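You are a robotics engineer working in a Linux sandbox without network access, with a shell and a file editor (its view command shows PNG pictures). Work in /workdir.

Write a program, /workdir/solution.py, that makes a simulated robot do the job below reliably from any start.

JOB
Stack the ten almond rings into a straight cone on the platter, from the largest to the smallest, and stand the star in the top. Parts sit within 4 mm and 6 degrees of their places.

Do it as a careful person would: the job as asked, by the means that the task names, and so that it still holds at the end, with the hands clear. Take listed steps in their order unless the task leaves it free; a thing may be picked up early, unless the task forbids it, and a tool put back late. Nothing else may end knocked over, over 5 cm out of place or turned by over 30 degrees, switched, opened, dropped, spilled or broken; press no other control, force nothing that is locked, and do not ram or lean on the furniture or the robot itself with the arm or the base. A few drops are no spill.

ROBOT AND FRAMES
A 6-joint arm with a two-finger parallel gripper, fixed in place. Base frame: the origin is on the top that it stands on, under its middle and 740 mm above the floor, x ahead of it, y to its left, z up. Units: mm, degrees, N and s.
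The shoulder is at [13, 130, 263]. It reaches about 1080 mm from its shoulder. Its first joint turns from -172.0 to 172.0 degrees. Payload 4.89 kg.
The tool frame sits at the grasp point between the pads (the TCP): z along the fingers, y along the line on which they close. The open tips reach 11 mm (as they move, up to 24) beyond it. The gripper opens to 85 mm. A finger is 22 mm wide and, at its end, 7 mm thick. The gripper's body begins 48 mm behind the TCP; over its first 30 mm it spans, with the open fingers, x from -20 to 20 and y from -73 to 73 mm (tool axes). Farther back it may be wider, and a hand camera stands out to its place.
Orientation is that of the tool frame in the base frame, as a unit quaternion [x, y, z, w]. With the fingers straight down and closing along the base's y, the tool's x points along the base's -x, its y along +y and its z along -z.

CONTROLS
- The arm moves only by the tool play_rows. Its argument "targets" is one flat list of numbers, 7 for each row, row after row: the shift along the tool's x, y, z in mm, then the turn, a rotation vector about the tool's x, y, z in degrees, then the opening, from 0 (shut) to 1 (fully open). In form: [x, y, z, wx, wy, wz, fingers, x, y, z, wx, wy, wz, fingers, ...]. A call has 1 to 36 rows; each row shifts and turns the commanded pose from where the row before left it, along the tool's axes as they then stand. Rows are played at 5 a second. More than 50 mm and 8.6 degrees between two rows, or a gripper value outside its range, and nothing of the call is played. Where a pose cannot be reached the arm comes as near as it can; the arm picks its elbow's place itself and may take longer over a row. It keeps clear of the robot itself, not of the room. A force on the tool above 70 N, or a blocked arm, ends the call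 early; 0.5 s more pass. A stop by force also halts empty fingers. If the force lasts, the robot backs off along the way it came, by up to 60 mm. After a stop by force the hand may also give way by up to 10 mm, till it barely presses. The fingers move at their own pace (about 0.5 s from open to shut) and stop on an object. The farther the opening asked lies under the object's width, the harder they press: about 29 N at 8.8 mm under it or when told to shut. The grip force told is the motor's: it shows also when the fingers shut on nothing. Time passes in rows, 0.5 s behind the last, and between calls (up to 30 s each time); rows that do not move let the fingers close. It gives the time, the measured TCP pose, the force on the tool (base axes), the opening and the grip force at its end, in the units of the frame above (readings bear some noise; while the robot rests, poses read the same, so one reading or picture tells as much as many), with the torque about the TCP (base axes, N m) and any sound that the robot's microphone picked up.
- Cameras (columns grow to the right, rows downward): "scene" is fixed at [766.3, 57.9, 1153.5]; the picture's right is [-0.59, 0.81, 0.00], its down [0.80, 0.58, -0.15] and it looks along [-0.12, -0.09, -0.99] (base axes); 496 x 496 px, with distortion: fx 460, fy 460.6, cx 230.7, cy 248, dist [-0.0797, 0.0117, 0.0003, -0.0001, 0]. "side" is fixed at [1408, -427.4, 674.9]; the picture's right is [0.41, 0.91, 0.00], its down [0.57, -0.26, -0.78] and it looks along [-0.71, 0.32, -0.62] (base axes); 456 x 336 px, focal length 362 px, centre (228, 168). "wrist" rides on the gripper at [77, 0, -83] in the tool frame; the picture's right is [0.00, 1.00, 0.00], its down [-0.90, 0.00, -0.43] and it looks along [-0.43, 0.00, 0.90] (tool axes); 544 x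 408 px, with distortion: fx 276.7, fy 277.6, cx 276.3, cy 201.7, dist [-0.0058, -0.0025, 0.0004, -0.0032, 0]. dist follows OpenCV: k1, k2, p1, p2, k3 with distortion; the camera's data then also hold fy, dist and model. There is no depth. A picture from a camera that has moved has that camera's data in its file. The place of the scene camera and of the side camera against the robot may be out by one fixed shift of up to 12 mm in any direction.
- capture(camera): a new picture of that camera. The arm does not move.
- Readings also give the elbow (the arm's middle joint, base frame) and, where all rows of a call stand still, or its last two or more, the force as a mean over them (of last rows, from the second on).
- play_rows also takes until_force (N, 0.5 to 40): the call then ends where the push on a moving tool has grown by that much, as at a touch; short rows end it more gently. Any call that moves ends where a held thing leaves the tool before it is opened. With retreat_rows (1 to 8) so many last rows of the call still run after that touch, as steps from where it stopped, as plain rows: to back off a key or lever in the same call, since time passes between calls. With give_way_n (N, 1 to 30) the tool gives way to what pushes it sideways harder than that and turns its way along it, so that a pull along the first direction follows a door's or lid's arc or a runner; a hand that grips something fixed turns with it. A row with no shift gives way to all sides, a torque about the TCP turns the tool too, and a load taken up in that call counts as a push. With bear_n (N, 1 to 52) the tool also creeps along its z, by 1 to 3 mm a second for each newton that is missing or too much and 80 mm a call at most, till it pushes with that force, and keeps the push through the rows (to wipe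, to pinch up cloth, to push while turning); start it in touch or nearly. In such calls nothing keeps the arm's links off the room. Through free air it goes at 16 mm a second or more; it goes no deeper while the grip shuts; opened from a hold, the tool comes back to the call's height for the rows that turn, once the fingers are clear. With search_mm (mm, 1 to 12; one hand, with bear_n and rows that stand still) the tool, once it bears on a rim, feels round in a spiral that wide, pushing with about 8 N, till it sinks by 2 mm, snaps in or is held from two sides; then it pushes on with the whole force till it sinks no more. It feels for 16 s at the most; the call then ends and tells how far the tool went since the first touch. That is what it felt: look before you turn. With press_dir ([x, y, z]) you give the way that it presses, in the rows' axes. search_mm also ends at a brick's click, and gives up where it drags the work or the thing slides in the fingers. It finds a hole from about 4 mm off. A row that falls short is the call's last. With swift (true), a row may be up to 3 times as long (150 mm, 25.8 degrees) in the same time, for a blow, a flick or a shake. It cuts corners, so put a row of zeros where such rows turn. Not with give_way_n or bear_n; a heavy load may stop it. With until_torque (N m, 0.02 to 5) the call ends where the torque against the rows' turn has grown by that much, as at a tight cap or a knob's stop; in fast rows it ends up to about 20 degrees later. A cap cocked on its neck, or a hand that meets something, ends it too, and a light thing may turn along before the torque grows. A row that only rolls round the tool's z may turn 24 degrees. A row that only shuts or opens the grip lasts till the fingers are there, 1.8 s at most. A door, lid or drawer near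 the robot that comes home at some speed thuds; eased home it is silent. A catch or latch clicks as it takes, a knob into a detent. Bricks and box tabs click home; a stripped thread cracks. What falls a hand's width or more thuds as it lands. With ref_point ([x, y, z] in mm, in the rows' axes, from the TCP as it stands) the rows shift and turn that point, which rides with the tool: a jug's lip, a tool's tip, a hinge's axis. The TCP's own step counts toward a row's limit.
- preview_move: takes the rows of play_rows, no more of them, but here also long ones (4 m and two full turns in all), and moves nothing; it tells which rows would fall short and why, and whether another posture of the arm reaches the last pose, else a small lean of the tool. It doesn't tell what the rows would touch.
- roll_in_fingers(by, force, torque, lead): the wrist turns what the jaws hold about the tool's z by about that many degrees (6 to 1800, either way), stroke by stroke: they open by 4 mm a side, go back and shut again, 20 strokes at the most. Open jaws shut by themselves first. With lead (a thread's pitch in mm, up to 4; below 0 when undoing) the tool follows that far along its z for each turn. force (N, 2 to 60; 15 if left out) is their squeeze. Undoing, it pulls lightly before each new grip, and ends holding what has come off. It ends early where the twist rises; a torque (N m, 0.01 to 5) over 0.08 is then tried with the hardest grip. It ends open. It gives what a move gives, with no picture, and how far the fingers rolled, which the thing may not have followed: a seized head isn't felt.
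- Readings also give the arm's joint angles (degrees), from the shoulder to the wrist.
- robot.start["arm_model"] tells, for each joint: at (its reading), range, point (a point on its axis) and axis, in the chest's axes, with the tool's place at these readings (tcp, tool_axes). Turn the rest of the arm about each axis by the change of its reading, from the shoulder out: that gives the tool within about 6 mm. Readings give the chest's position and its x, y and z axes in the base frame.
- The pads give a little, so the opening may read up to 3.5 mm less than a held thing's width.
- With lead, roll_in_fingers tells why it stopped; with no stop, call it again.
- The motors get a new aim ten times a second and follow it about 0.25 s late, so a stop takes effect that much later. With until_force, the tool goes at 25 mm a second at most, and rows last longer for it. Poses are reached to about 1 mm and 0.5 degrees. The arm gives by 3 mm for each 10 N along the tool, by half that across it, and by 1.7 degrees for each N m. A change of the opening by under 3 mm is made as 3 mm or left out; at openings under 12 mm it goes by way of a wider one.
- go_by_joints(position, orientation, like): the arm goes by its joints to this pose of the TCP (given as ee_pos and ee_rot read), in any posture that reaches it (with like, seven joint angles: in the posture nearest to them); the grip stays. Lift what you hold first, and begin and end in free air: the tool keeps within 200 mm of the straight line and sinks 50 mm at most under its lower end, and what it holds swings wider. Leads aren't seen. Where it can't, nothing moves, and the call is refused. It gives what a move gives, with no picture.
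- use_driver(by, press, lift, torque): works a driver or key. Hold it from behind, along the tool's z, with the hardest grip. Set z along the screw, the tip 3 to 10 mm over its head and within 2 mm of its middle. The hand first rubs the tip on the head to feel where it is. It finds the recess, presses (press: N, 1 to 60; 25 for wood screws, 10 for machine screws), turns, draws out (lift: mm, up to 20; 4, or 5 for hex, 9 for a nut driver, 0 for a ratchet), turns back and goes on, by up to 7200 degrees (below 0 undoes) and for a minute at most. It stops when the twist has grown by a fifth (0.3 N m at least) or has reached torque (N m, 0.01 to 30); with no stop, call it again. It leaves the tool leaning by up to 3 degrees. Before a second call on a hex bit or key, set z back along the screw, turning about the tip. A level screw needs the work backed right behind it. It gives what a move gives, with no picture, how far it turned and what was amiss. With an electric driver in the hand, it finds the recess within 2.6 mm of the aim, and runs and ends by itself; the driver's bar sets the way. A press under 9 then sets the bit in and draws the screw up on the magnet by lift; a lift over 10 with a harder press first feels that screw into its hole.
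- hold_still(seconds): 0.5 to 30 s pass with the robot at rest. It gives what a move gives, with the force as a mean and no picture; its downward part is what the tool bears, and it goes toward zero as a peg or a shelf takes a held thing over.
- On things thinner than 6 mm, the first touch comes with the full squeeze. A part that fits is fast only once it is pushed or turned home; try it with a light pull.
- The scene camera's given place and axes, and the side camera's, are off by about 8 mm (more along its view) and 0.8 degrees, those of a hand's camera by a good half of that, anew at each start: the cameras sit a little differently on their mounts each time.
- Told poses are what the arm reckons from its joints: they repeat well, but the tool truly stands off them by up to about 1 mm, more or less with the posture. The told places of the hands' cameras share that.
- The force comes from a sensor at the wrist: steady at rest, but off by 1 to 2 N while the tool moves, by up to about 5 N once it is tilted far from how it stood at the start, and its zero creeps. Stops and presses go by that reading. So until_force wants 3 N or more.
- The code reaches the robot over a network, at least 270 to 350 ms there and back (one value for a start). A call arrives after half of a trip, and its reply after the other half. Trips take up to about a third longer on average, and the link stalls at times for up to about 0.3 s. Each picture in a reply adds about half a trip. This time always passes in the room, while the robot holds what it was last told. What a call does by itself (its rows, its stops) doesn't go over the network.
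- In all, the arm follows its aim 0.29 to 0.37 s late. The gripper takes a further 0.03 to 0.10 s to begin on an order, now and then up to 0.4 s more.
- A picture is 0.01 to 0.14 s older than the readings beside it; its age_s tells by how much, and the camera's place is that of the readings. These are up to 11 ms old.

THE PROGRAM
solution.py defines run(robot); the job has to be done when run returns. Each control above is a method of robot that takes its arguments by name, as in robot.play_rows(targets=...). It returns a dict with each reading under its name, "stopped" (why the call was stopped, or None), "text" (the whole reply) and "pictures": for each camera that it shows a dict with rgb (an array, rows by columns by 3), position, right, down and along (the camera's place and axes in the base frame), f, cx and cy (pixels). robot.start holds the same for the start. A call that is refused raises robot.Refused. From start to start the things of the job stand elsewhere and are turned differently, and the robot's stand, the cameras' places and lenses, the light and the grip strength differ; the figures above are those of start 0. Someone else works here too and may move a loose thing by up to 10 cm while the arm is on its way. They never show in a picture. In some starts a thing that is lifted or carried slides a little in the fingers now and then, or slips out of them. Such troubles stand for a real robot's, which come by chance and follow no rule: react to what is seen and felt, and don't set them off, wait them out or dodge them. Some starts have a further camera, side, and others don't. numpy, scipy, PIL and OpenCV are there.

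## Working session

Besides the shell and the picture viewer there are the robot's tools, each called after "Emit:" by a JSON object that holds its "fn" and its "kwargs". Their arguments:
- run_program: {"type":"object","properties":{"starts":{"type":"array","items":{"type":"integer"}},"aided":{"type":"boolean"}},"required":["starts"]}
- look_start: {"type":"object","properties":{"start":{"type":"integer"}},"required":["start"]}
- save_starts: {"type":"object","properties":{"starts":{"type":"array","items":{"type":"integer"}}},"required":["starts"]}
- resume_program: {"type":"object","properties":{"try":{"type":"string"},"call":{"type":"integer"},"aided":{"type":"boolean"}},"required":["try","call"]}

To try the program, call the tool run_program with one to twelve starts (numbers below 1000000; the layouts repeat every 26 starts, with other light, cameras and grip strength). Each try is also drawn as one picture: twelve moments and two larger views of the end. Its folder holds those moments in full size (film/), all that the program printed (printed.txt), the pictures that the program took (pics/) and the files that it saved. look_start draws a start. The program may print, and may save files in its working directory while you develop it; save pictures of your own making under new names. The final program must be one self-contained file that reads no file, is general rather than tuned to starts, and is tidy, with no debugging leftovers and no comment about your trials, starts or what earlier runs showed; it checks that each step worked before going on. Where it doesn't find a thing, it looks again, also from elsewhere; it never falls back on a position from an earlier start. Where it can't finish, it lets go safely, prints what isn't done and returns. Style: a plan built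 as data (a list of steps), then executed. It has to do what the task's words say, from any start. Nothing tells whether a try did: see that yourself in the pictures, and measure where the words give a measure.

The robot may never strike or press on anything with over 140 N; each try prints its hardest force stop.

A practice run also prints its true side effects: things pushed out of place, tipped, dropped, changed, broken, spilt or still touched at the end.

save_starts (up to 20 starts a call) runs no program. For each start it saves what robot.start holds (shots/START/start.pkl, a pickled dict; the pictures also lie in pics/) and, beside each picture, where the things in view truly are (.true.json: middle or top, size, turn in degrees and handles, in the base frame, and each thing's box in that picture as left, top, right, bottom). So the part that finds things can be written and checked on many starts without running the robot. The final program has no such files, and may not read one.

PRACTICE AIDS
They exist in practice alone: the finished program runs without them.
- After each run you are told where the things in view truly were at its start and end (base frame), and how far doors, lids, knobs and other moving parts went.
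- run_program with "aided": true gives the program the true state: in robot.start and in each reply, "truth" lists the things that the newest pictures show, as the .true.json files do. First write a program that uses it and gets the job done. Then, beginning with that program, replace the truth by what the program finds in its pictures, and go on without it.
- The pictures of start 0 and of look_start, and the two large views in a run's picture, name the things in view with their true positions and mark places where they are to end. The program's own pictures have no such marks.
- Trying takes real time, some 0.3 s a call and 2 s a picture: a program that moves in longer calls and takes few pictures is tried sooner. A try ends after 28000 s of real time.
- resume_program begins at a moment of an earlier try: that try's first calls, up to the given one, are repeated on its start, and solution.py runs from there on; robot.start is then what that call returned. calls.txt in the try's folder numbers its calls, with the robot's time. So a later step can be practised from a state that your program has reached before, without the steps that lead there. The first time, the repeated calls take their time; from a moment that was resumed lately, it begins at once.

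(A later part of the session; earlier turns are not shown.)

```bash
cd /workdir/w && wc -l parts/*.py && cat parts/00_head.py parts/10_view.py
```

```text
  141 parts/00_head.py
  147 parts/10_view.py
  330 parts/20_find.py
  131 parts/30_room.py
  158 parts/40_arm.py
  104 parts/50_grasp.py
  514 parts/60_job.py
 1525 total
"""Stack ten almond rings into a cone on the platter and stand the star in its top.

The hand camera, calibrated on the platter's red band, finds the parts and measures each one
just before it is gripped, in the fingers, and after it is set down.
Lengths are in mm, angles in degrees, and places in the robot's base frame.
"""
import itertools
from collections import namedtuple
from contextlib import suppress

import cv2
import numpy as np
from scipy.ndimage import gaussian_filter, gaussian_filter1d
from scipy.optimize import least_squares, minimize
from scipy.spatial.transform import Rotation

# The parts.
DIAMETERS = list(range(142, 51, -10))
WALL, RING_HEIGHT = 15.0, 13.0
SHEET_TOP, RING_REST = 4.0, 10.5
PLATTER_RADIUS, PLATTER_FLOOR, PLATTER_RIM = 95.0, 8.0, 15.0
BAND_RADIUS, BAND_HEIGHT = 89.3, 12.4
CARD_WIDTH, CARD_HEIGHT = 420.0, 265.0
CARD_FRONT, CARD_TOP = -96.0, 55.0
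PEG_RADIUS, PEG_LENGTH = 9.5, 12.0
COLLAR_RADIUS, COLLAR_MIDDLE, COLLAR_TOP = 17.0, 16.3, 20.7
STAR_MIDDLE, STAR_RADIUS, STAR_NOTCH, STAR_THICKNESS = 43.5, 21.0, 9.4, 4.3
BEVEL = 0.6
TOPPER = "topper"

# The robot.
SHOULDER, POLE = np.array([60.0, 0.0, 263.0]), np.array([-210.0, 15.0])
UPPER_ARM, FOREARM, WRIST_LINK, WRIST_OFFSET, TOOL_LENGTH = 425.0, 392.0, 100.0, 134.0, 242.1
CAMERA, SIGHT_SLANT = np.array([77.0, 0.0, -83.0]), 16.0
FULL_OPENING, FINGER_WIDTH = 85.0, 22.0
OWN_MARGIN, ARM_MARGIN, TRAVEL_MARGIN = 32.0, 25.0, 15.0

# The way of working.
TABLE_PLACES = ((500, 0), (550, -50), (550, 50), (850, 0))
SEARCH_PLACES = ((370, 0), (370, 180), (0, 0), (640, 0), (640, 180), (400, -50), (400, -130), (400, 50), (400, 130))
CARD_SIGHTS = (((-120, 560, 15), (-50, 520, 20), (20, 600, 5), (80, 520, 15), (140, 560, 15)),
               ((150, 620, 20), (90, 640, 5), (30, 560, 20), (-30, 640, 10), (-90, 580, 20), (-150, 620, 10)))
CLOSE_SIGHTS = ((130, 240, 15), (70, 330, 35), (20, 420, 0), (-20, 220, 10), (-70, 300, 35), (-130, 280, 5))
RING_SLACK, TOPPER_SLACK = (6, 6, 2, 2, 2, 0), (4, 4, 4, 6, 6, 6)
SURE = (0.6, 0.45)
SEATING_LEANS, MOVING_LEANS = (0, 5, 10, 15, 20), (0, 7, 14, 21, 28, 35, 42, 50)
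SQUEEZE, SQUEEZE_SPAN, FIRMER = 13.0, 3.5, 4.0
SEATED, ASTRAY, LEVEL = 2.2, 3.4, 5.0
CONE_CHECKS = (112, 82, 52, TOPPER)
ATTEMPTS = 8

UP = np.array([0.0, 0.0, 1.0])

Pose = namedtuple("Pose", "p R")


class Trouble(Exception):
    """A step did not go as it should."""


class NoWay(Trouble):
    """The arm has no free way to where it should go."""


# ---------------------------------------------------------------- geometry

def unit(v):
    return v / np.linalg.norm(v, axis=-1, keepdims=True)


def turn(axis, degrees):
    return Rotation.from_rotvec(np.radians(degrees) * np.asarray(axis, float)).as_matrix()


def heading(degrees):
    a = np.radians(degrees)
    return np.stack([np.cos(a), np.sin(a), np.zeros_like(a)], -1)


def bearing(v):
    return float(np.degrees(np.arctan2(v[1], v[0])))


def angle_between(a, b):
    return float(np.degrees(np.arctan2(np.linalg.norm(np.cross(a, b)), a @ b)))


def swing(a, b):
    """The shortest turn that takes direction a to direction b."""
    axis = np.cross(a, b)
    size = np.linalg.norm(axis)
    return np.eye(3) if size < 1e-9 else turn(axis / size, angle_between(a, b))


def tilt_of(pose):
    return angle_between(pose.R[:, 2], UP)


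def apart(a, b):
    """Horizontal distance."""
    return float(np.hypot(a[0] - b[0], a[1] - b[1]))


def at_height(p, z):
    return np.array([p[0], p[1], z], float)


def compose(a, b):
    return Pose(a.p + a.R @ b.p, a.R @ b.R)


def inverse(a):
    return Pose(-a.R.T @ a.p, a.R.T)


def shifted(pose, by):
    return Pose(pose.p + by, pose.R)


def raised(pose, by):
    return shifted(pose, by * UP)


def nudged(pose, by, frame):
    """The pose turned about a frame's origin by the rotation vector by[3:] and shifted by by[:3], in its axes."""
    return compose(compose(frame, Pose(by[:3], turn(by[3:], 1))), compose(inverse(frame), pose))


def hand_axes(yaw, pitch=0.0):
    """Fingers down with the camera behind them as seen along yaw; pitch leans them towards it."""
    return turn(UP, yaw) @ np.diag([-1.0, 1.0, -1.0]) @ turn([0, 1, 0], pitch)


def tip_reach(opening):
    """How far the fingertips stand beyond the TCP at this opening."""
    return np.sqrt(57.15 ** 2 - (opening / 2 - 5.7) ** 2) - 33.0


def box_corners(xs, ys, zs):
    return np.array(list(itertools.product(xs, ys, zs)), float)


# ---------------------------------------------------------------- pictures

class View:
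    """A picture, its camera, and colour ratios that do not change with light and shade."""

    def __init__(self, picture):
        self.lens = picture
        self.rgb = cv2.GaussianBlur(np.asarray(picture["rgb"], np.float32), (0, 0), 0.7)
        logs = np.log(self.rgb + 6.0)
        self.warm = logs[..., 0] - logs[..., 2]
        self.red = logs[..., 0] - logs[..., 1]
        self.light = logs.mean(-1)
        damped = np.log(self.rgb + 0.35 * np.percentile(self.rgb[..., 0], 80))
        self.crust = damped[..., 0] - damped[..., 2]
        self.shade = -cv2.morphologyEx(self.light, cv2.MORPH_OPEN, np.ones((5, 5)))
        axes = np.array([picture["right"], picture["down"], picture["along"]], float).T
        self.told = Pose(np.array(picture["position"], float), Rotation.from_matrix(axes).as_matrix())
        self.pose = self.told
        self.hand = None
        self.clear = np.ones(self.warm.shape, np.float32)

    def correct(self, fix):
        """Apply the hand camera's mounting error: a shift and a turn in its own axes."""
        self.pose = compose(self.told, Pose(fix[:3], turn(fix[3:], 1)))

    def mask_hand(self, hand, opening):
        """Leave out the part of a hand camera's picture that the fingers fill."""
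        self.hand = hand
        half, tip = opening / 2, tip_reach(opening)
        for side in (-1, 1):
            pad = box_corners((-12, 12), (side * (half - 1.5), side * (half + 9)), (tip + 1.5, tip - 40))
            back = box_corners((-12, 12), (side * (half + 17),), (tip - 18, tip - 40))
            knuckle = box_corners((-19, 19), (side * (half - 1.5), side * (half + 26)), (tip - 38,))
            root = box_corners((-21, 21), (0, side * 76), (-66,))
            for part in (np.vstack([pad, back]), np.vstack([knuckle, root])):
                pixels = self.project(hand.p + part @ hand.R.T)
                cv2.fillConvexPoly(self.clear, cv2.convexHull(np.round(pixels).astype(np.int32)), 0.0)

    def project(self, points):
        local = (points - self.pose.p) @ self.pose.R
        depth = np.maximum(local[..., 2], 1e-3)
        x, y = np.clip(local[..., 0] / depth, -3, 3), np.clip(local[..., 1] / depth, -3, 3)
        k1, k2, p1, p2, k3 = self.lens.get("dist", np.zeros(5))
        r2 = np.minimum(x * x + y * y, 2.0)
        radial = 1 + r2 * (k1 + r2 * (k2 + r2 * k3))
        u = x * radial + 2 * p1 * x * y + p2 * (r2 + 2 * x * x)
        v = y * radial + 2 * p2 * x * y + p1 * (r2 + 2 * y * y)
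        f = self.lens["f"]
        return np.stack([f * u + self.lens["cx"], self.lens.get("fy", f) * v + self.lens["cy"]], -1)

    def on_plane(self, pixels, z):
        """Where the rays through these pixels meet the level plane at height z."""
        f = self.lens["f"]
        matrix = np.array([[f, 0, self.lens["cx"]], [0, self.lens.get("fy", f), self.lens["cy"]], [0, 0, 1]])
        pixels = np.asarray(pixels, float).reshape(-1, 1, 2)
        flat = cv2.undistortPoints(pixels, matrix, np.array(self.lens.get("dist", np.zeros(5)), float))[:, 0]
        rays = np.column_stack([flat, np.ones(len(flat))]) @ self.pose.R.T
        return self.pose.p + rays * ((z - self.pose.p[2]) / np.minimum(rays[:, 2], -1e-3))[:, None]

    def sample(self, image, pixels):
        grid = np.ascontiguousarray(pixels.reshape((-1, 1, 2) if pixels.ndim == 2 else pixels.shape), np.float32)
        values = cv2.remap(image, grid, None, cv2.INTER_LINEAR, borderMode=cv2.BORDER_CONSTANT)
        return values.reshape(pixels.shape[:-1] + image.shape[2:])

    def sees(self, pixels):
        return self.sample(self.clear, pixels) > 0.99

    def pixels_per_mm(self, point):
        return self.lens["f"] / max((point - self.pose.p) @ self.pose.R[:, 2], 1.0)


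class Plan:
    """A picture redrawn as seen from straight above, on a square grid at height z."""

    def __init__(self, view, middle, reach, z, step):
        ticks = np.arange(-reach, reach + step / 2, step)
        x, y = np.meshgrid(middle[0] + ticks, middle[1] + ticks)
        self.points = np.stack([x, y, np.full_like(x, z)], -1)
        self.view, self.step = view, step
        self.pixels = view.project(self.points)
        self.seen = view.sees(self.pixels).astype(np.float32)

    def circle_means(self, image, radius, width, sectors):
        """For each cell, the image's mean on each sector of a circle round it (NaN if unseen)."""
        size = int((radius + width) / self.step) + 2
        x, y = np.meshgrid(*[np.arange(-size, size + 1) * self.step] * 2)
        band = np.clip((width / 2 - abs(np.hypot(x, y) - radius)) / self.step + 0.5, 0, 1)
        sector = np.floor(np.arctan2(y, x) / (2 * np.pi) * sectors) % sectors
        values = self.view.sample(image, self.pixels) * self.seen
        means = []
        for k in range(sectors):
            kernel = (band * (sector == k)).astype(np.float32)
            kernel /= kernel.sum()
            total, share = (cv2.filter2D(m, -1, kernel, borderType=cv2.BORDER_CONSTANT) for m in (values, self.seen))
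            means.append(np.where(share > 0.6, total / np.maximum(share, 0.6), np.nan))
        return np.array(means)

    def peaks(self, score, least, spacing):
        """The score's local maxima above least, as (score, place), best first."""
        score = score.astype(np.float32)
        size = 2 * int(spacing / self.step) + 1
        top = (score >= cv2.dilate(score, np.ones((size, size), np.uint8))) & (score > least)
        return sorted(zip(score[top].tolist(), self.points[top]), key=lambda peak: -peak[0])


Trace = namedtuple("Trace", "view index pixels normals tried")


def trace(view, image, points, along, inward, reach, least, ridge=0.0):
    """Look across a model's outline, up to reach mm, for a rise of the image towards its inside.

    With ridge (a width in mm) it looks for a bright line instead.
    """
    pixels = view.project(points)
    tangents = view.project(points + 0.5 * along) - pixels
    normals = unit(tangents[:, ::-1] * [1, -1] + 1e-9)
    normals *= np.sign(((view.project(points + 0.5 * inward) - pixels) * normals).sum(1))[:, None]
    scale = view.pixels_per_mm(points.mean(0))
    span = max(reach * scale, 1.5)
    blur = max(ridge * scale / 3, 0.8)
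    steps = np.arange(-span - 3 * blur, span + 3 * blur + 0.25, 0.5)
    lines = pixels[:, None] + steps[:, None] * normals[:, None]
    profile = view.sample(image, lines)
    if ridge:
        response = (gaussian_filter1d(profile, 2 * blur, mode="nearest")
                    - gaussian_filter1d(profile, 5 * blur, mode="nearest"))
    else:
        response = gaussian_filter1d(profile, 2 * blur, order=1, mode="nearest") * 7 * blur
    best = np.argmax(response * (abs(steps) <= span) * (1 - 0.4 * (steps / span) ** 2), 1).clip(1, len(steps) - 2)
    rows = np.arange(len(points))
    before, peak, after = (response[rows, best + k] for k in (-1, 0, 1))
    offset = steps[best] + 0.25 * ((before - after) / np.minimum(before - 2 * peak + after, -1e-6)).clip(-2, 2)
    tried = view.sees(lines)[:, abs(steps) <= span + 1].all(1)
    found = np.flatnonzero(tried & (peak > least) & (abs(offset) < span))
    return Trace(view, found, (pixels + offset[:, None] * normals)[found], normals[found], int(tried.sum()))


def misses(found, points):
    """By how many pixels the model's points miss the traced outline."""
    return ((found.view.project(points[found.index]) - found.pixels) * found.normals).sum(1)


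def softened(errors, scale=0.7):
    """Residuals whose squares make a Cauchy loss, so that stray edges count for little."""
    return np.sign(errors) * scale * np.sqrt(np.log1p((errors / scale) ** 2))
```

```bash
cd /workdir/w && cat parts/20_find.py
```

```text
# ---------------------------------------------------------------- finding the parts

Fit = namedtuple("Fit", "pose support seen")

ROUND = heading(np.arange(0, 360, 4.0))
ROUND_ALONG = np.cross(UP, ROUND)


def fit_outline(views, outline, guess, slack, reaches, frame=None, tolerance=1.3):
    """Move a pose till a model's outline lies on the edges in the views.

    outline(view, pose) gives groups of (image, points, along, inward, least, ridge) in the
    model's axes.  slack tells how far the pose may be off the guess, in each of the six ways of
    the frame.  The support is the share of the visible outline that ends within the tolerance
    (in pixels) of an edge.
    """
    frame = frame or Pose(guess.p, np.eye(3))
    slack = np.asarray(slack, float)
    free = slack > 0
    change = np.zeros(6)

    def pose_at(values):
        change[free] = values
        return nudged(guess, change, frame)

    def errors(pose):
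        return np.concatenate([misses(found, pose.p + points @ pose.R.T) for found, points in traces] + [[]])

    values, pose, traces = change[free], guess, []
    for reach in reaches:
        traces = [(trace(view, image, pose.p + points @ pose.R.T, along @ pose.R.T, inward @ pose.R.T,
                         reach, least, ridge), points)
                  for view in views for image, points, along, inward, least, ridge in outline(view, pose)
                  if len(points)]
        if sum(len(found.index) for found, _ in traces) < 12:
            return Fit(guess, 0.0, 0.0)
        scale = max(0.7, 0.25 * reach)
        values = least_squares(lambda v: np.concatenate([softened(errors(pose_at(v)), scale), v / slack[free]]),
                               values, max_nfev=12).x
        pose = pose_at(values)
    tried = sum(found.tried for found, _ in traces)
    return Fit(pose, float((abs(errors(pose)) < tolerance).sum() / tried), tried / sum(len(points) for _, points in traces))


def sector_score(contrast, enough, least_seen):
    """Mean of the sectors' contrasts, each capped at enough, as a share of that."""
    seen = np.isfinite(contrast)
    total = np.clip(np.nan_to_num(contrast), -enough, enough).sum(0) / enough
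    return total / np.maximum(seen.sum(0), least_seen * len(contrast))


def band_outline(view, _pose=None):
    return [(view.red, BAND_RADIUS * ROUND + BAND_HEIGHT * UP, ROUND_ALONG, -ROUND, 0.04, 5.0)]


def find_platter(view, middle, reach):
    """The platter's pose by its red band with white inside it, or None."""
    plan = Plan(view, middle, reach + PLATTER_RADIUS + 20, BAND_HEIGHT, 3.0)
    band, inside, outside = (plan.circle_means(view.red, BAND_RADIUS + k, 6, 12) for k in (0, -10, 11))
    for _, place in plan.peaks(sector_score(band - np.maximum(inside, outside), 0.12, 0.6), 0.5, 40)[:3]:
        guess = Pose(at_height(place, 0), np.eye(3))
        fit = fit_outline([view], band_outline, guess, (20, 20, 0, 0, 0, 0), (8, 5, 4))
        if fit.support > 0.6:
            return fit.pose
    return None


def calibrate(views, platter):
    """The hand camera's mounting error, the platter's pose, and each view's misfit in pixels."""
    (_, band, along, inward, least, ridge), = band_outline(views[0])
    slack = np.array([8, 8, 8, 1, 1, 1, 50, 50, 1])

    def errors(values):
        for view in views:
            view.correct(values[:6])
        return [misses(found, platter.p + values[6:] + band) for found in traces]

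    values = np.zeros(9)
    for reach in (22, 14, 8, 4, 3):
        traces = [trace(view, view.red, platter.p + values[6:] + band, along, inward, reach, least, ridge)
                  for view in views]
        values = least_squares(lambda v: np.concatenate([softened(np.concatenate(errors(v)), reach / 4), v / slack]),
                               values).x
        errors(values)
    misfits = [np.median(abs(e)) if len(e) > 0.6 * max(found.tried, 30) else np.inf
               for e, found in zip(errors(values), traces)]
    return values[:6], shifted(platter, values[6:]), np.array(misfits)


def card_border():
    """Points round the instruction card's leaning face, the border's direction and the way in."""
    corners = np.array([[-0.5, CARD_FRONT, 0], [0.5, CARD_FRONT, 0], [0.5, CARD_TOP, 1], [-0.5, CARD_TOP, 1]])
    corners *= [CARD_WIDTH, 1, CARD_HEIGHT]
    sides = np.roll(corners, -1, 0) - corners
    shares = np.linspace(0.06, 0.94, 10)
    points = (corners[:, None] + shares[:, None] * sides[:, None]).reshape(-1, 3)
    return points, np.repeat(unit(sides), 10, 0), np.repeat(unit(np.roll(sides, -1, 0)), 10, 0)


def find_card(views, platter):
    """The pose of the white card that stands near the platter and faces it, or None."""
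    points, along, inward = card_border()
    paper = {view: cv2.morphologyEx(view.light - 2 * view.warm, cv2.MORPH_CLOSE, np.ones((7, 7))) for view in views}
    guesses = []
    for yaw in np.arange(0, 360, 5.0):
        axes = turn(UP, yaw)
        middles = platter.p + box_corners(np.arange(-195, 196, 15), np.arange(150, 420, 15), (0,)) @ axes.T
        total, count = 0.0, 0.0
        for view in views:
            inner, outer = (view.project(middles[:, None] + (points + k * inward)[::2] @ axes.T) for k in (14, -14))
            seen = view.sees(inner) & view.sees(outer)
            contrast = view.sample(paper[view], inner) - view.sample(paper[view], outer)
            total, count = total + (np.clip(contrast / 0.4, -1, 1) * seen).sum(1), count + seen.sum(1)
        score = total / np.maximum(count, 8 * len(views))
        guesses.append((score.max(), Pose(middles[score.argmax()], axes)))
    fits = [fit_outline(views, lambda view, _: [(paper[view], points, along, inward, 0.15, 0)], guess,
                        (20, 20, 0, 0, 0, 5), (22, 14, 8, 6))
            for _, guess in sorted(guesses, key=lambda guess: -guess[0])[:4]]
    best = max(fits, key=lambda fit: fit.support)
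    return best.pose if best.support > 0.4 else None


def ring_outline(diameter, hole_only=False):
    """A ring's outer and inner silhouette, which depend on where it is seen from."""
    tube = (diameter - WALL) / 2 * ROUND - 1.3 * UP

    def outline(view, pose):
        sight = pose.R.T @ (view.pose.p - pose.p) - tube
        out = unit(sight[:, 2:] * ROUND - (sight * ROUND).sum(1)[:, None] * UP) * np.sign(sight[:, 2:])
        hole = (view.crust, tube - 8.0 * out, ROUND_ALONG, out, 0.075, 0)
        rim = (view.crust, tube + (6.9 + 2.6 * out[:, 2:] ** 2) * out, ROUND_ALONG, -out, 0.075, 0)
        return [hole] if hole_only else [hole, rim]
    return outline


def groove_outline(diameter):
    """The shaded lower edge of a stacked ring, on the side that faces the camera."""
    def outline(view, pose):
        near = ROUND @ unit((view.pose.p - pose.p) * [1, 1, 0]) > 0.6
        points = diameter / 2 * ROUND[near] - RING_HEIGHT / 2 * UP
        image = view.crust if diameter == DIAMETERS[0] else view.shade
        return [(image, points, ROUND_ALONG[near], np.broadcast_to(UP, points.shape), 0.08, 0)]
    return outline


def squashed(outline, hand, share):
    """The outline of a soft part that the fingers have shortened by a share along their closing line."""
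    def in_grip(view, pose):
        grip = compose(inverse(pose), hand)
        closing = grip.R[:, 1]
        return [(image, points - share * np.outer((points - grip.p) @ closing, closing), *rest)
                for image, points, *rest in outline(view, pose)]
    return in_grip


def ring_candidates(view, middle, reach, diameters, z, least=0.45):
    """Places where a ring's colour forms a circle, as (score, diameter, place), best first."""
    plan = Plan(view, middle, reach + max(diameters) / 2 + 20, z, 2.5)
    sizes = {diameter + k for diameter in diameters for k in (-30, 0, 30)}
    means = {size: plan.circle_means(view.warm, (size - WALL) / 2, 6, 8) for size in sizes}
    found = []
    for diameter in diameters:
        contrast = means[diameter] - np.maximum(means[diameter - 30], means[diameter + 30])
        found += [(score, diameter, place) for score, place in plan.peaks(sector_score(contrast, 0.4, 0.7), least, 15)
                  if apart(place, middle) < reach]
    return sorted(found, key=lambda candidate: -candidate[0])


def ring_shadow(view, diameter, pose, margin=0.0):
    """The pixels that a ring covers, from 0 to 1."""
    cover = np.zeros(view.clear.shape, np.uint8)
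    tube = pose.p + (diameter - WALL) / 2 * ROUND[::2] @ pose.R.T
    if ((tube - view.pose.p) @ view.pose.R[:, 2]).min() > 50:
        width = round((WALL - 1 + 2 * margin) * view.pixels_per_mm(pose.p))
        cv2.polylines(cover, [np.round(16 * view.project(tube)).astype(np.int32)], True, 255, width, cv2.LINE_AA, 4)
    return cover * np.float32(1 / 255)


def stray_crust(view, room, crust):
    """Above zero where the rings' colour shows and nothing known explains it, below zero where it does not show."""
    baked = cv2.morphologyEx(view.crust, cv2.MORPH_CLOSE, np.ones((5, 5))) - crust + 0.1
    stray = np.clip(np.minimum(baked, view.warm - 1.7 * view.red + 0.2) / 0.05, -1, 1) * view.clear
    for part, pose in room.parts.items():
        if part != TOPPER:
            stray *= 1 - ring_shadow(view, part, pose, 2.5)
    border = room.card.p + card_border()[0] @ room.card.R.T
    border = border[(border - view.pose.p) @ view.pose.R[:, 2] > 20]
    most = np.ones_like(stray)
    if len(border):
        cv2.fillConvexPoly(most, cv2.convexHull(np.round(view.project(border)).astype(np.int32)), 0.0)
    return np.minimum(stray, most)


def askew_ring_guesses(views, strays, diameter, middle, room, reach=170.0, step=5.0):
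    """Poses, at any tilt, in which a ring's wall lies on stray crust in all views, the best first."""
    pad = int(diameter / 2 / step) + 1
    level, upright = (np.arange(low - pad * step, high + pad * step, step) for low, high in ((-reach, reach), (5, 170)))
    grid = np.stack(np.meshgrid(middle[0] + level, middle[1] + level, upright, indexing="ij"), -1)
    votes = np.zeros(grid.shape[:3], np.float32)
    for view, stray in zip(views, strays):
        pixels = view.project(grid).reshape(-1, len(upright), 2)
        votes += (view.sample(stray + 0.3 * view.clear, pixels).reshape(votes.shape) - 0.3) / len(views)
    likely = votes > -0.3
    votes[likely] -= room.distance(grid[likely]) < 0
    votes = gaussian_filter(votes - (grid[..., 2] < 0), 0.6)
    centres, guesses = grid[pad:-pad, pad:-pad, pad:-pad].reshape(-1, 3), []
    for tilt in range(0, 90, 14):
        for way in np.linspace(0, 360, 1 + round(23 * np.sin(np.radians(tilt))), endpoint=False):
            axes = turn(heading(way), tilt)
            cells = np.round((diameter - WALL) / 2 * ROUND[::5] @ axes.T / step).astype(int)
            score = sum(votes[pad + i:i - pad, pad + j:j - pad, pad + k:k - pad] for i, j, k in cells)
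            guesses.append((score.max(), Pose(centres[score.argmax()], axes)))
    return [guess for _, guess in sorted(guesses, key=lambda guess: -guess[0])]


def fit_askew_ring(views, diameter, middle, room, crust):
    """The pose of a ring that may lean or lie on something, by its silhouette in views from all round."""
    strays = [stray_crust(view, room, crust) for view in views]

    def covered(pose, images):
        """The images' sum over the ring's silhouettes, in square mm."""
        return sum(np.vdot(ring_shadow(view, diameter, pose), image) / view.pixels_per_mm(pose.p) ** 2
                   for view, image in zip(views, images))

    def cost(by, guess):
        pose = nudged(guess, np.append(by, 0), guess)
        tube = pose.p + (diameter - WALL) / 2 * ROUND[::5] @ pose.R.T
        sunk = np.maximum(5.5 - np.minimum(room.distance(tube), tube[:, 2]), 0)
        return 100 * sunk.mean() - covered(pose, strays)

    options = {"initial_simplex": np.vstack([np.zeros(5), np.diag([4, 4, 4, 8, 8])]), "xatol": 0.3, "fatol": 3}
    guesses = askew_ring_guesses(views, strays, diameter, middle, room)[:4]
    guesses.append(Pose(at_height(room.platter.p, seat_height(diameter)), np.eye(3)))
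    tries = [(minimize(cost, np.zeros(5), (guess,), "Nelder-Mead", options=options), guess) for guess in guesses]
    best, guess = min(tries, key=lambda attempt: attempt[0].fun)
    pose = nudged(guess, np.append(best.x, 0), guess)
    pose = Pose(pose.p, swing(UP, pose.R[:, 2] * np.sign(pose.R[2, 2])))
    seen = covered(pose, map(abs, strays)) + 1
    return Fit(pose, covered(pose, strays) / seen, seen / (covered(pose, map(np.ones_like, strays)) + 1))


def topper_parts():
    """The topper as convex parts (corner lists) with their colours; its z runs from peg to star."""
    circle = heading(np.arange(0, 360, 10.0))
    parts = [("red", np.vstack([circle * (radius - BEVEL) + z * UP for z in (low + BEVEL, high)]))
             for radius, low, high in ((PEG_RADIUS, 0, PEG_LENGTH), (COLLAR_RADIUS, PEG_LENGTH, COLLAR_TOP))]
    rim = heading(90 + 36.0 * np.arange(10))[:, [0, 2, 1]] * np.tile([STAR_RADIUS, STAR_NOTCH], 5)[:, None]
    half = np.array([0, STAR_THICKNESS / 2, 0])
    for k in range(0, 10, 2):
        kite = np.array([rim[k - 1], rim[k], rim[k + 1], -0.2 * rim[k]]) + STAR_MIDDLE * UP
        parts.append(("gold", np.vstack([kite + half, kite - half])))
    return parts


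def topper_outline(view, pose):
    """The topper's silhouette: the edges of each part's hull that no other part covers."""
    parts = topper_parts()
    pixels = [view.project(pose.p + corners @ pose.R.T).astype(np.float32) for _, corners in parts]
    hulls = [cv2.convexHull(flat, returnPoints=False).ravel() for flat in pixels]
    groups = {"red": [], "gold": []}
    for k, (colour, corners) in enumerate(parts):
        for a, b in zip(corners[hulls[k]], corners[np.roll(hulls[k], -1)]):
            count = max(1, int(np.linalg.norm(b - a) / 2))
            groups[colour] += [(k, *(a + (b - a) * (i + 0.5) / count), *unit(b - a), *unit(corners.mean(0) - (a + b) / 2))
                               for i in range(count)]
    outline = []
    for colour, image, least in (("red", view.red, 0.15), ("gold", view.warm - view.red, 0.2)):
        rows = np.array(groups[colour])
        flat = view.project(pose.p + rows[:, 1:4] @ pose.R.T)
        open_air = np.ones(len(rows), bool)
        for k, hull in enumerate(hulls):
            corners = pixels[k][hull]
            edges = unit(np.roll(corners, -1, 0) - corners + 1e-6)
            offsets = flat[:, None] - corners
            depth = (edges[:, 0] * offsets[..., 1] - edges[:, 1] * offsets[..., 0]).min(1)
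            open_air &= (rows[:, 0] == k) | (depth < -1.0)
        rows = rows[open_air]
        outline.append((image, rows[:, 1:4], rows[:, 4:7], rows[:, 7:], least, 0))
    return outline


def topper_blobs(view):
    """The pixel middles (red, gold or None) of solid red patches, the largest first."""
    usable = (view.clear > 0) & (view.rgb[..., 0] > 35)
    yellow = view.warm - view.red
    red = usable & (view.red - yellow > 0.33) & (view.red > np.median(view.red) + 0.22)
    gold = usable & (yellow > np.median(yellow) + 0.55)
    count, labels, stats, middles = cv2.connectedComponentsWithStats(red.astype(np.uint8))
    blobs = []
    for k in range(1, count):
        scale = view.pixels_per_mm(view.on_plane(middles[k], PEG_LENGTH)[0])
        width, area = stats[k, 2:4].max() / scale, stats[k, 4] / scale ** 2
        if not (100 < area < 4000 and width < 85 and area > 0.15 * width ** 2):
            continue
        rows, columns = np.nonzero(gold)
        near = np.hypot(columns - middles[k][0], rows - middles[k][1]) < 60 * scale
        star = np.array([columns[near].mean(), rows[near].mean()]) if near.sum() > 25 * scale ** 2 else None
        blobs.append((area, middles[k], star))
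    return [blob[1:] for blob in sorted(blobs, key=lambda blob: -blob[0])]


def crossing(views, pixels):
    """The point nearest to the rays through one pixel of each view."""
    rays = [unit(view.on_plane(pixel, 0)[0] - view.pose.p) for view, pixel in zip(views, pixels)]
    across = [np.eye(3) - np.outer(ray, ray) for ray in rays]
    return np.linalg.solve(sum(across), sum(a @ view.pose.p for a, view in zip(across, views)))


def fit_topper(views, near):
    """The topper's pose, standing or lying, from two or more close views of it."""
    sightings = []
    for view in views:
        blobs = topper_blobs(view)
        if blobs:
            sightings.append((view, *min(blobs, key=lambda blob: np.linalg.norm(blob[0] - view.project(near)))))
    if len(sightings) < 2:
        return Fit(None, 0.0, 0.0)
    seen_by, reds, golds = zip(*sightings)
    collar = crossing(seen_by, reds)
    axes = [UP]
    if all(gold is not None for gold in golds):
        axes.append(unit(crossing(seen_by, golds) - collar))
    fits = []
    for axis, roll in itertools.product(axes, range(0, 180, 30)):
        guess = Pose(collar - (PEG_LENGTH + 2) * axis, swing(UP, axis) @ turn(UP, roll))
        fits.append(fit_outline(views, topper_outline, guess, (8, 8, 8, 25, 25, 25), (8, 5, 3)))
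    best = max(fits, key=lambda fit: fit.support)
    return fit_outline(views, topper_outline, best.pose, (8, 8, 8, 25, 25, 25), (3, 2, 1.5))
```

```bash
cd /workdir/w && cat parts/30_room.py parts/40_arm.py
```

```text
# ---------------------------------------------------------------- what the arm can reach and must keep off

def string(a, b, count, radius):
    """Spheres (x, y, z, radius) in a row from a to b."""
    points = np.linspace(a, b, count, axis=-2)
    return np.concatenate([points, np.full(points.shape[:-1] + (1,), radius)], -1)


def hand_spheres(opening):
    """The fingers, the gripper's body and the camera as spheres in the tool's axes."""
    half, tip = opening / 2, tip_reach(opening)
    parts = [string([0, 0, -TOOL_LENGTH - 10], [0, 0, -100], 6, 44), string(CAMERA + [0, 0, -6], [45, 0, -105], 3, 31)]
    for side in (-1, 1):
        parts += [string([x, side * y, tip], [x, side * y, tip - 18], 4, 0)
                  for x in (-FINGER_WIDTH / 2, 0, FINGER_WIDTH / 2) for y in (half, half + 7.5)]
        parts += [string([0, side * (half + 8), tip - 30], [0, side * (half + 12), tip - 52], 3, 14),
                  string([0, side * (half + 12), tip - 62], [0, side * 36, -78], 3, 22)]
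    return np.vstack(parts)


def part_spheres(part):
    """A ring (named by its diameter) or the topper as spheres in its own axes."""
    if part == TOPPER:
        return np.array([[0, 0, PEG_RADIUS, PEG_RADIUS], [0, 0, COLLAR_RADIUS, COLLAR_RADIUS],
                         [0, 0, STAR_MIDDLE, STAR_RADIUS]])
    return np.insert((part - WALL) / 2 * ROUND[::5], 3, WALL / 2, axis=1)


def placed(spheres, pose):
    """The spheres moved to a pose, or to each of a stack of poses."""
    middles = pose.p[..., None, :] + spheres[:, :3] @ np.swapaxes(pose.R, -1, -2)
    return np.concatenate([middles, np.broadcast_to(spheres[:, 3:], middles.shape[:-1] + (1,))], -1)


def stacked_poses(poses):
    return Pose(np.array([pose.p for pose in poses]), np.array([pose.R for pose in poses]))


def arm_postures(poses):
    """For a stack of tool poses: whether the joints allow it, the last joint's angle, and the arm as spheres."""
    def dot(a, b):
        return (a * b).sum(-1)

    along = poses.R[..., 2]
    wrist = poses.p - TOOL_LENGTH * along
    reach = wrist - SHOULDER
    radius = np.hypot(reach[:, 0], reach[:, 1])
    swivel = np.degrees(np.arctan2(reach[:, 1], reach[:, 0]) - np.arcsin(np.minimum(WRIST_OFFSET / radius, 1)))
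    out, side = heading(swivel), heading(swivel + 90)
    link = unit(np.cross(along, side) + 1e-9)
    knuckle = wrist - WRIST_LINK * link - WRIST_OFFSET * side
    ahead, above = dot(knuckle - SHOULDER, out), knuckle[:, 2] - SHOULDER[2]
    bend = np.arccos(np.clip((ahead ** 2 + above ** 2 - UPPER_ARM ** 2 - FOREARM ** 2) / (2 * UPPER_ARM * FOREARM), -1, 1))
    lean = np.arctan2(ahead, above) - np.arctan2(FOREARM * np.sin(bend), UPPER_ARM + FOREARM * np.cos(bend))
    elbow = SHOULDER + UPPER_ARM * (np.sin(lean)[:, None] * out + np.cos(lean)[:, None] * UP)
    lean, bend = np.degrees(lean), np.degrees(bend)
    flex = lean + bend - np.degrees(np.arctan2(-link[:, 2], dot(link, out)))
    roll = np.degrees(np.arctan2(dot(np.cross(poses.R[..., 0], link), along), -dot(link, poses.R[..., 0])))
    upper = np.concatenate([string(SHOULDER + 138 * side, elbow + 138 * side, 22, 50),
                            string(SHOULDER + 0 * side, SHOULDER + 138 * side, 3, 66),
                            string(SHOULDER + 0 * side, SHOULDER * [1, 1, 0] + 0 * side, 5, 72)], 1)
    lower = np.concatenate([string(elbow + 138 * side, elbow, 5, 60), string(elbow, knuckle, 16, 42),
                            string(knuckle - 15 * side, knuckle + 134 * side, 4, 46),
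                            string(wrist - (WRIST_LINK + 15) * link, wrist, 4, 46)], 1)
    allowed = ((radius > WRIST_OFFSET + 15) & (12 < bend) & (bend < 157.8) & (-55 < flex) & (flex < 260)
               & (abs(dot(along, side)) < 0.9) & (abs(roll) < 168)
               & (np.linalg.norm(upper[..., :2] - POLE, axis=-1).min(1) > 108))
    return allowed, roll, upper, lower


def box_distance(*outside):
    """Distance to a box, from how far a point is beyond its faces along each of its axes."""
    outside = np.array(outside)
    return np.linalg.norm(np.maximum(outside, 0), axis=0) + np.minimum(outside.max(0), 0)


def part_distance(part, points):
    """Distance to a ring or the topper from points given in its own axes."""
    x, y, z = np.moveaxis(points, -1, 0)
    radius = np.hypot(x, y)
    if part != TOPPER:
        return box_distance(abs(radius - (part - WALL) / 2) - WALL / 2, abs(z) - RING_HEIGHT / 2)
    off_star = abs(y) - STAR_THICKNESS / 2
    return np.min([box_distance(radius - PEG_RADIUS, np.maximum(-z, z - COLLAR_TOP)),
                   box_distance(radius - COLLAR_RADIUS, np.maximum(PEG_LENGTH - z, z - COLLAR_TOP)),
                   box_distance(abs(x) - 0.6 * STAR_RADIUS, off_star, abs(z - STAR_MIDDLE) - STAR_RADIUS),
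                   box_distance(abs(x) - STAR_RADIUS, off_star, abs(z - STAR_MIDDLE - 4) - 5)], 0)


def seat_height(part):
    """The height of a ring's middle, or of the topper's foot, in the finished cone."""
    if part == TOPPER:
        return PLATTER_FLOOR + RING_HEIGHT * len(DIAMETERS) - PEG_LENGTH
    return PLATTER_FLOOR + RING_HEIGHT * (DIAMETERS.index(part) + 0.5)


class Room:
    """Where the things on the table were last seen."""

    def __init__(self):
        self.platter = self.card = None
        self.parts = {}
        self.floor = CARD_HEIGHT

    def distance(self, points):
        """Distance from each point to the nearest thing on the table."""
        found = [np.full(points.shape[:-1], np.inf)]
        if self.platter:
            radius = np.linalg.norm((points - self.platter.p)[..., :2], axis=-1)
            found.append(box_distance(abs(radius - PLATTER_RADIUS + 4.5) - 4.5, points[..., 2] - PLATTER_RIM))
        if self.card:
            x, y, z = np.moveaxis((points - self.card.p) @ self.card.R, -1, 0)
            slope = np.array([CARD_TOP - CARD_FRONT, CARD_HEIGHT])
            length, (run, rise) = np.linalg.norm(slope), unit(slope)
            up_card, off_card = (y - CARD_FRONT) * run + z * rise, (y - CARD_FRONT) * rise - z * run
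            found.append(box_distance(abs(x) - CARD_WIDTH / 2, up_card - length, abs(off_card - 1) - 2))
        found += [part_distance(part, (points - pose.p) @ pose.R) for part, pose in self.parts.items()]
        return np.min(found, 0)

    def clearances(self, poses, spheres, floor):
        """For a stack of tool poses: the room left round the hand's spheres and round the arm (-inf out of reach)."""
        def room_round(balls, lowest):
            return (np.minimum(self.distance(balls[..., :3]), balls[..., 2] - lowest) - balls[..., 3]).min(1)

        allowed, _, upper, lower = arm_postures(poses)
        hand = placed(spheres, poses)
        bulk = hand[:, spheres[:, 3] > 0, None]
        own = np.linalg.norm(bulk[..., :3] - upper[:, None, :, :3], axis=-1) - bulk[..., 3] - upper[:, None, :, 3]
        arm = room_round(np.concatenate([upper[:, :22], lower], 1), 0)
        return room_round(hand, floor), np.where(allowed & (own.min((1, 2)) > OWN_MARGIN), arm, -np.inf)

# ---------------------------------------------------------------- moving

def between(a, b, step, turn_step=7.5):
    """Evenly spaced poses from a (left out) to b."""
    spin = Rotation.from_matrix(b.R @ a.R.T).as_rotvec(degrees=True)
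    count = int(np.ceil(max(np.linalg.norm(b.p - a.p) / step, np.linalg.norm(spin) / turn_step, 1e-6)))
    return [Pose(a.p + (b.p - a.p) * k / count, turn(spin, k / count) @ a.R) for k in range(1, count + 1)]


def sweep(a, b, step, curved, long_way):
    """Poses from a to b, straight or round the first joint, turning about the vertical either way round."""
    quaternion = Rotation.from_matrix(b.R @ a.R.T).as_quat()
    twist = (np.degrees(2 * np.arctan2(quaternion[2], quaternion[3])) + 180) % 360 - 180
    twist -= 360 * np.copysign(long_way, twist)
    rest = Rotation.from_matrix(turn(UP, -twist) @ b.R @ a.R.T).as_rotvec(degrees=True)
    arc = bearing(b.p - SHOULDER) - bearing(a.p - SHOULDER) if curved else 0.0
    start, end = a.p - SHOULDER, turn(UP, -arc) @ (b.p - SHOULDER)
    length = np.hypot(np.linalg.norm(end - start), np.radians(arc) * max(apart(a.p, SHOULDER), apart(b.p, SHOULDER)))
    count = int(np.ceil(max(length / step, np.hypot(twist, np.linalg.norm(rest)) / 7.5, 1e-6)))
    return [Pose(SHOULDER + turn(UP, arc * t) @ (start + (end - start) * t), turn(UP, twist * t) @ turn(rest, t) @ a.R)
            for t in np.arange(1, count + 1) / count]


def routes(start, goal, step):
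    """Ways from start to goal, the lowest and shortest first, and last those drawn in to an easy reach."""
    def drawn_in(pose, most, height):
        radius = apart(pose.p, SHOULDER)
        place = pose.p + (pose.p - SHOULDER) / radius * np.clip(600 - radius, -most, most)
        return Pose(at_height(place, height or pose.p[2]), pose.R)

    lowest = max(start.p[2], goal.p[2])
    heights = [None, lowest] + [z for z in (130, 200, 280, 370, 460) if z > lowest + 20]
    for most, height in itertools.product((0, 150), heights):
        a, b = drawn_in(start, most, height), drawn_in(goal, most, height)
        for long_way, curved in itertools.product((False, True), repeat=2):
            yield between(start, a, step) + sweep(a, b, step, curved, long_way) + between(b, goal, step)


class Arm:
    """The robot's arm, gripper and hand camera."""

    def __init__(self, robot, room):
        self.robot, self.room = robot, room
        self.reading = robot.start
        self.asked = min(float(robot.start["opening"]), FULL_OPENING)
        self.load = np.zeros((0, 4))
        self.mount = np.zeros(6)

    @property
    def pose(self):
        return Pose(np.array(self.reading["ee_pos"], float), Rotation.from_quat(self.reading["ee_rot"]).as_matrix())

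    def picture(self):
        view = View(self.robot.capture(camera="wrist")["pictures"]["wrist"])
        view.correct(self.mount)
        view.mask_hand(self.pose, self.reading["opening"])
        return view

    def play(self, poses, **options):
        """Follow the poses, one a row; tell why the robot stopped early, if it did."""
        for first in range(0, len(poses), 36):
            rows, last = [], self.pose
            for pose in poses[first:first + 36]:
                change = compose(inverse(last), pose)
                rows += [*change.p, *Rotation.from_matrix(change.R).as_rotvec(degrees=True), self.asked / FULL_OPENING]
                last = pose
            self.reading = self.robot.play_rows(targets=[float(value) for value in rows], **options)
            if self.reading["stopped"]:
                return self.reading["stopped"]
            if np.linalg.norm(self.pose.p - last.p) > 10:
                return "the arm fell short"
        return None

    def follow(self, poses):
        stopped = self.play(poses)
        if stopped:
            raise Trouble(stopped)

    def slide(self, goal, step=20.0):
        """A short straight move."""
        self.follow(between(self.pose, goal, step))

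    def creep(self, goal):
        """Creep to the goal or onto what is in the way; tell how far short of the goal that is."""
        way, touch = unit(goal.p - self.pose.p), np.inf
        for _ in range(4):
            stopped = self.play(between(self.pose, goal, 2.0), until_force=3.0)
            dbg("low", self.pose.p - goal.p, self.reading["force"], stopped and stopped[-40:])  # DBG
            if not stopped:
                return 0.0
            if "force" not in stopped:
                raise Trouble(stopped)
            short = (goal.p - self.pose.p) @ way
            if short < 5 or touch - short < 1.5:
                break
            touch = short
            self.slide(shifted(self.pose, -4 * way))
        return short

    def open_to(self, width):
        self.asked = float(np.clip(width, 0, FULL_OPENING))
        self.play([self.pose])

    def room_at(self, poses):
        """By how much the hand and the arm keep their margins for free travel at each pose."""
        spheres = np.vstack([hand_spheres(self.asked), self.load])
        hand, arm = self.room.clearances(stacked_poses(poses), spheres, self.room.floor)
        return np.array([hand - TRAVEL_MARGIN, arm - ARM_MARGIN])

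    def route_to(self, goal):
        """A free way to the goal, or None.  Where an end of it is tight, the way may be as tight near that end."""
        for route in routes(self.pose, goal, 32.0 if len(self.load) else 45.0):
            poses = [self.pose] + route
            stack, room = stacked_poses(poses), self.room_at(poses)
            least = np.zeros_like(room)
            for end in (0, -1):
                near = np.linalg.norm(stack.p - stack.p[end], axis=1) < np.array([[70], [250]])
                least = np.minimum(least, np.where(near, room[:, [end]] - 0.5, 0))
            if (room >= least).all() and abs(np.diff(arm_postures(stack)[1])).max() < 60:
                return route
        return None

    def travel(self, goals, tight=False):
        """Go to the first of the goals that a free way leads to, and tell which it is."""
        room = self.room_at(goals).min(0)
        for index in np.flatnonzero(np.isfinite(room) if tight else room >= 0)[:8]:
            route = self.route_to(goals[index])
            if route:
                self.follow(route)
                return index
        raise NoWay("no free way for the arm")

    def look(self, target, distance, slant, yaw=None, unlike=()):
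        """Take a picture of the target from about this distance, slant off the vertical, and direction."""
        if yaw is None:
            yaw = bearing(self.pose.R[:, 1]) - 90
        options = sorted(itertools.product(range(-180, 180, 20), range(-15, min(46, 76 - slant), 15), (0, 50, 100)),
                         key=lambda o: abs(o[0]) + 4 * abs(o[1]) + 1.5 * o[2])
        sight = turn([0, 1, 0], -SIGHT_SLANT) @ UP
        goals = []
        for more_yaw, more_slant, farther in options:
            axes = hand_axes(yaw + more_yaw, SIGHT_SLANT - slant - more_slant)
            if all(angle_between(axes @ sight, target - view.pose.p) > 22 for view in unlike):
                goals.append(Pose(target - axes @ (CAMERA + (distance + farther) * sight), axes))
        self.travel(goals)
        return self.picture()

    def look_round(self, target, distance, slant, turns):
        """Views of the target from several directions, starting on the side that the wrist is turned to."""
        way = 1 if arm_postures(stacked_poses([self.pose]))[1][0] > 0 else -1
        views = []
        for by in turns:
            with suppress(NoWay):
                views.append(self.look(target, distance, slant, bearing(target - SHOULDER) + way * by, views))
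        if len(views) < 2:
            raise NoWay("the arm cannot look at it from two sides")
        return views
```

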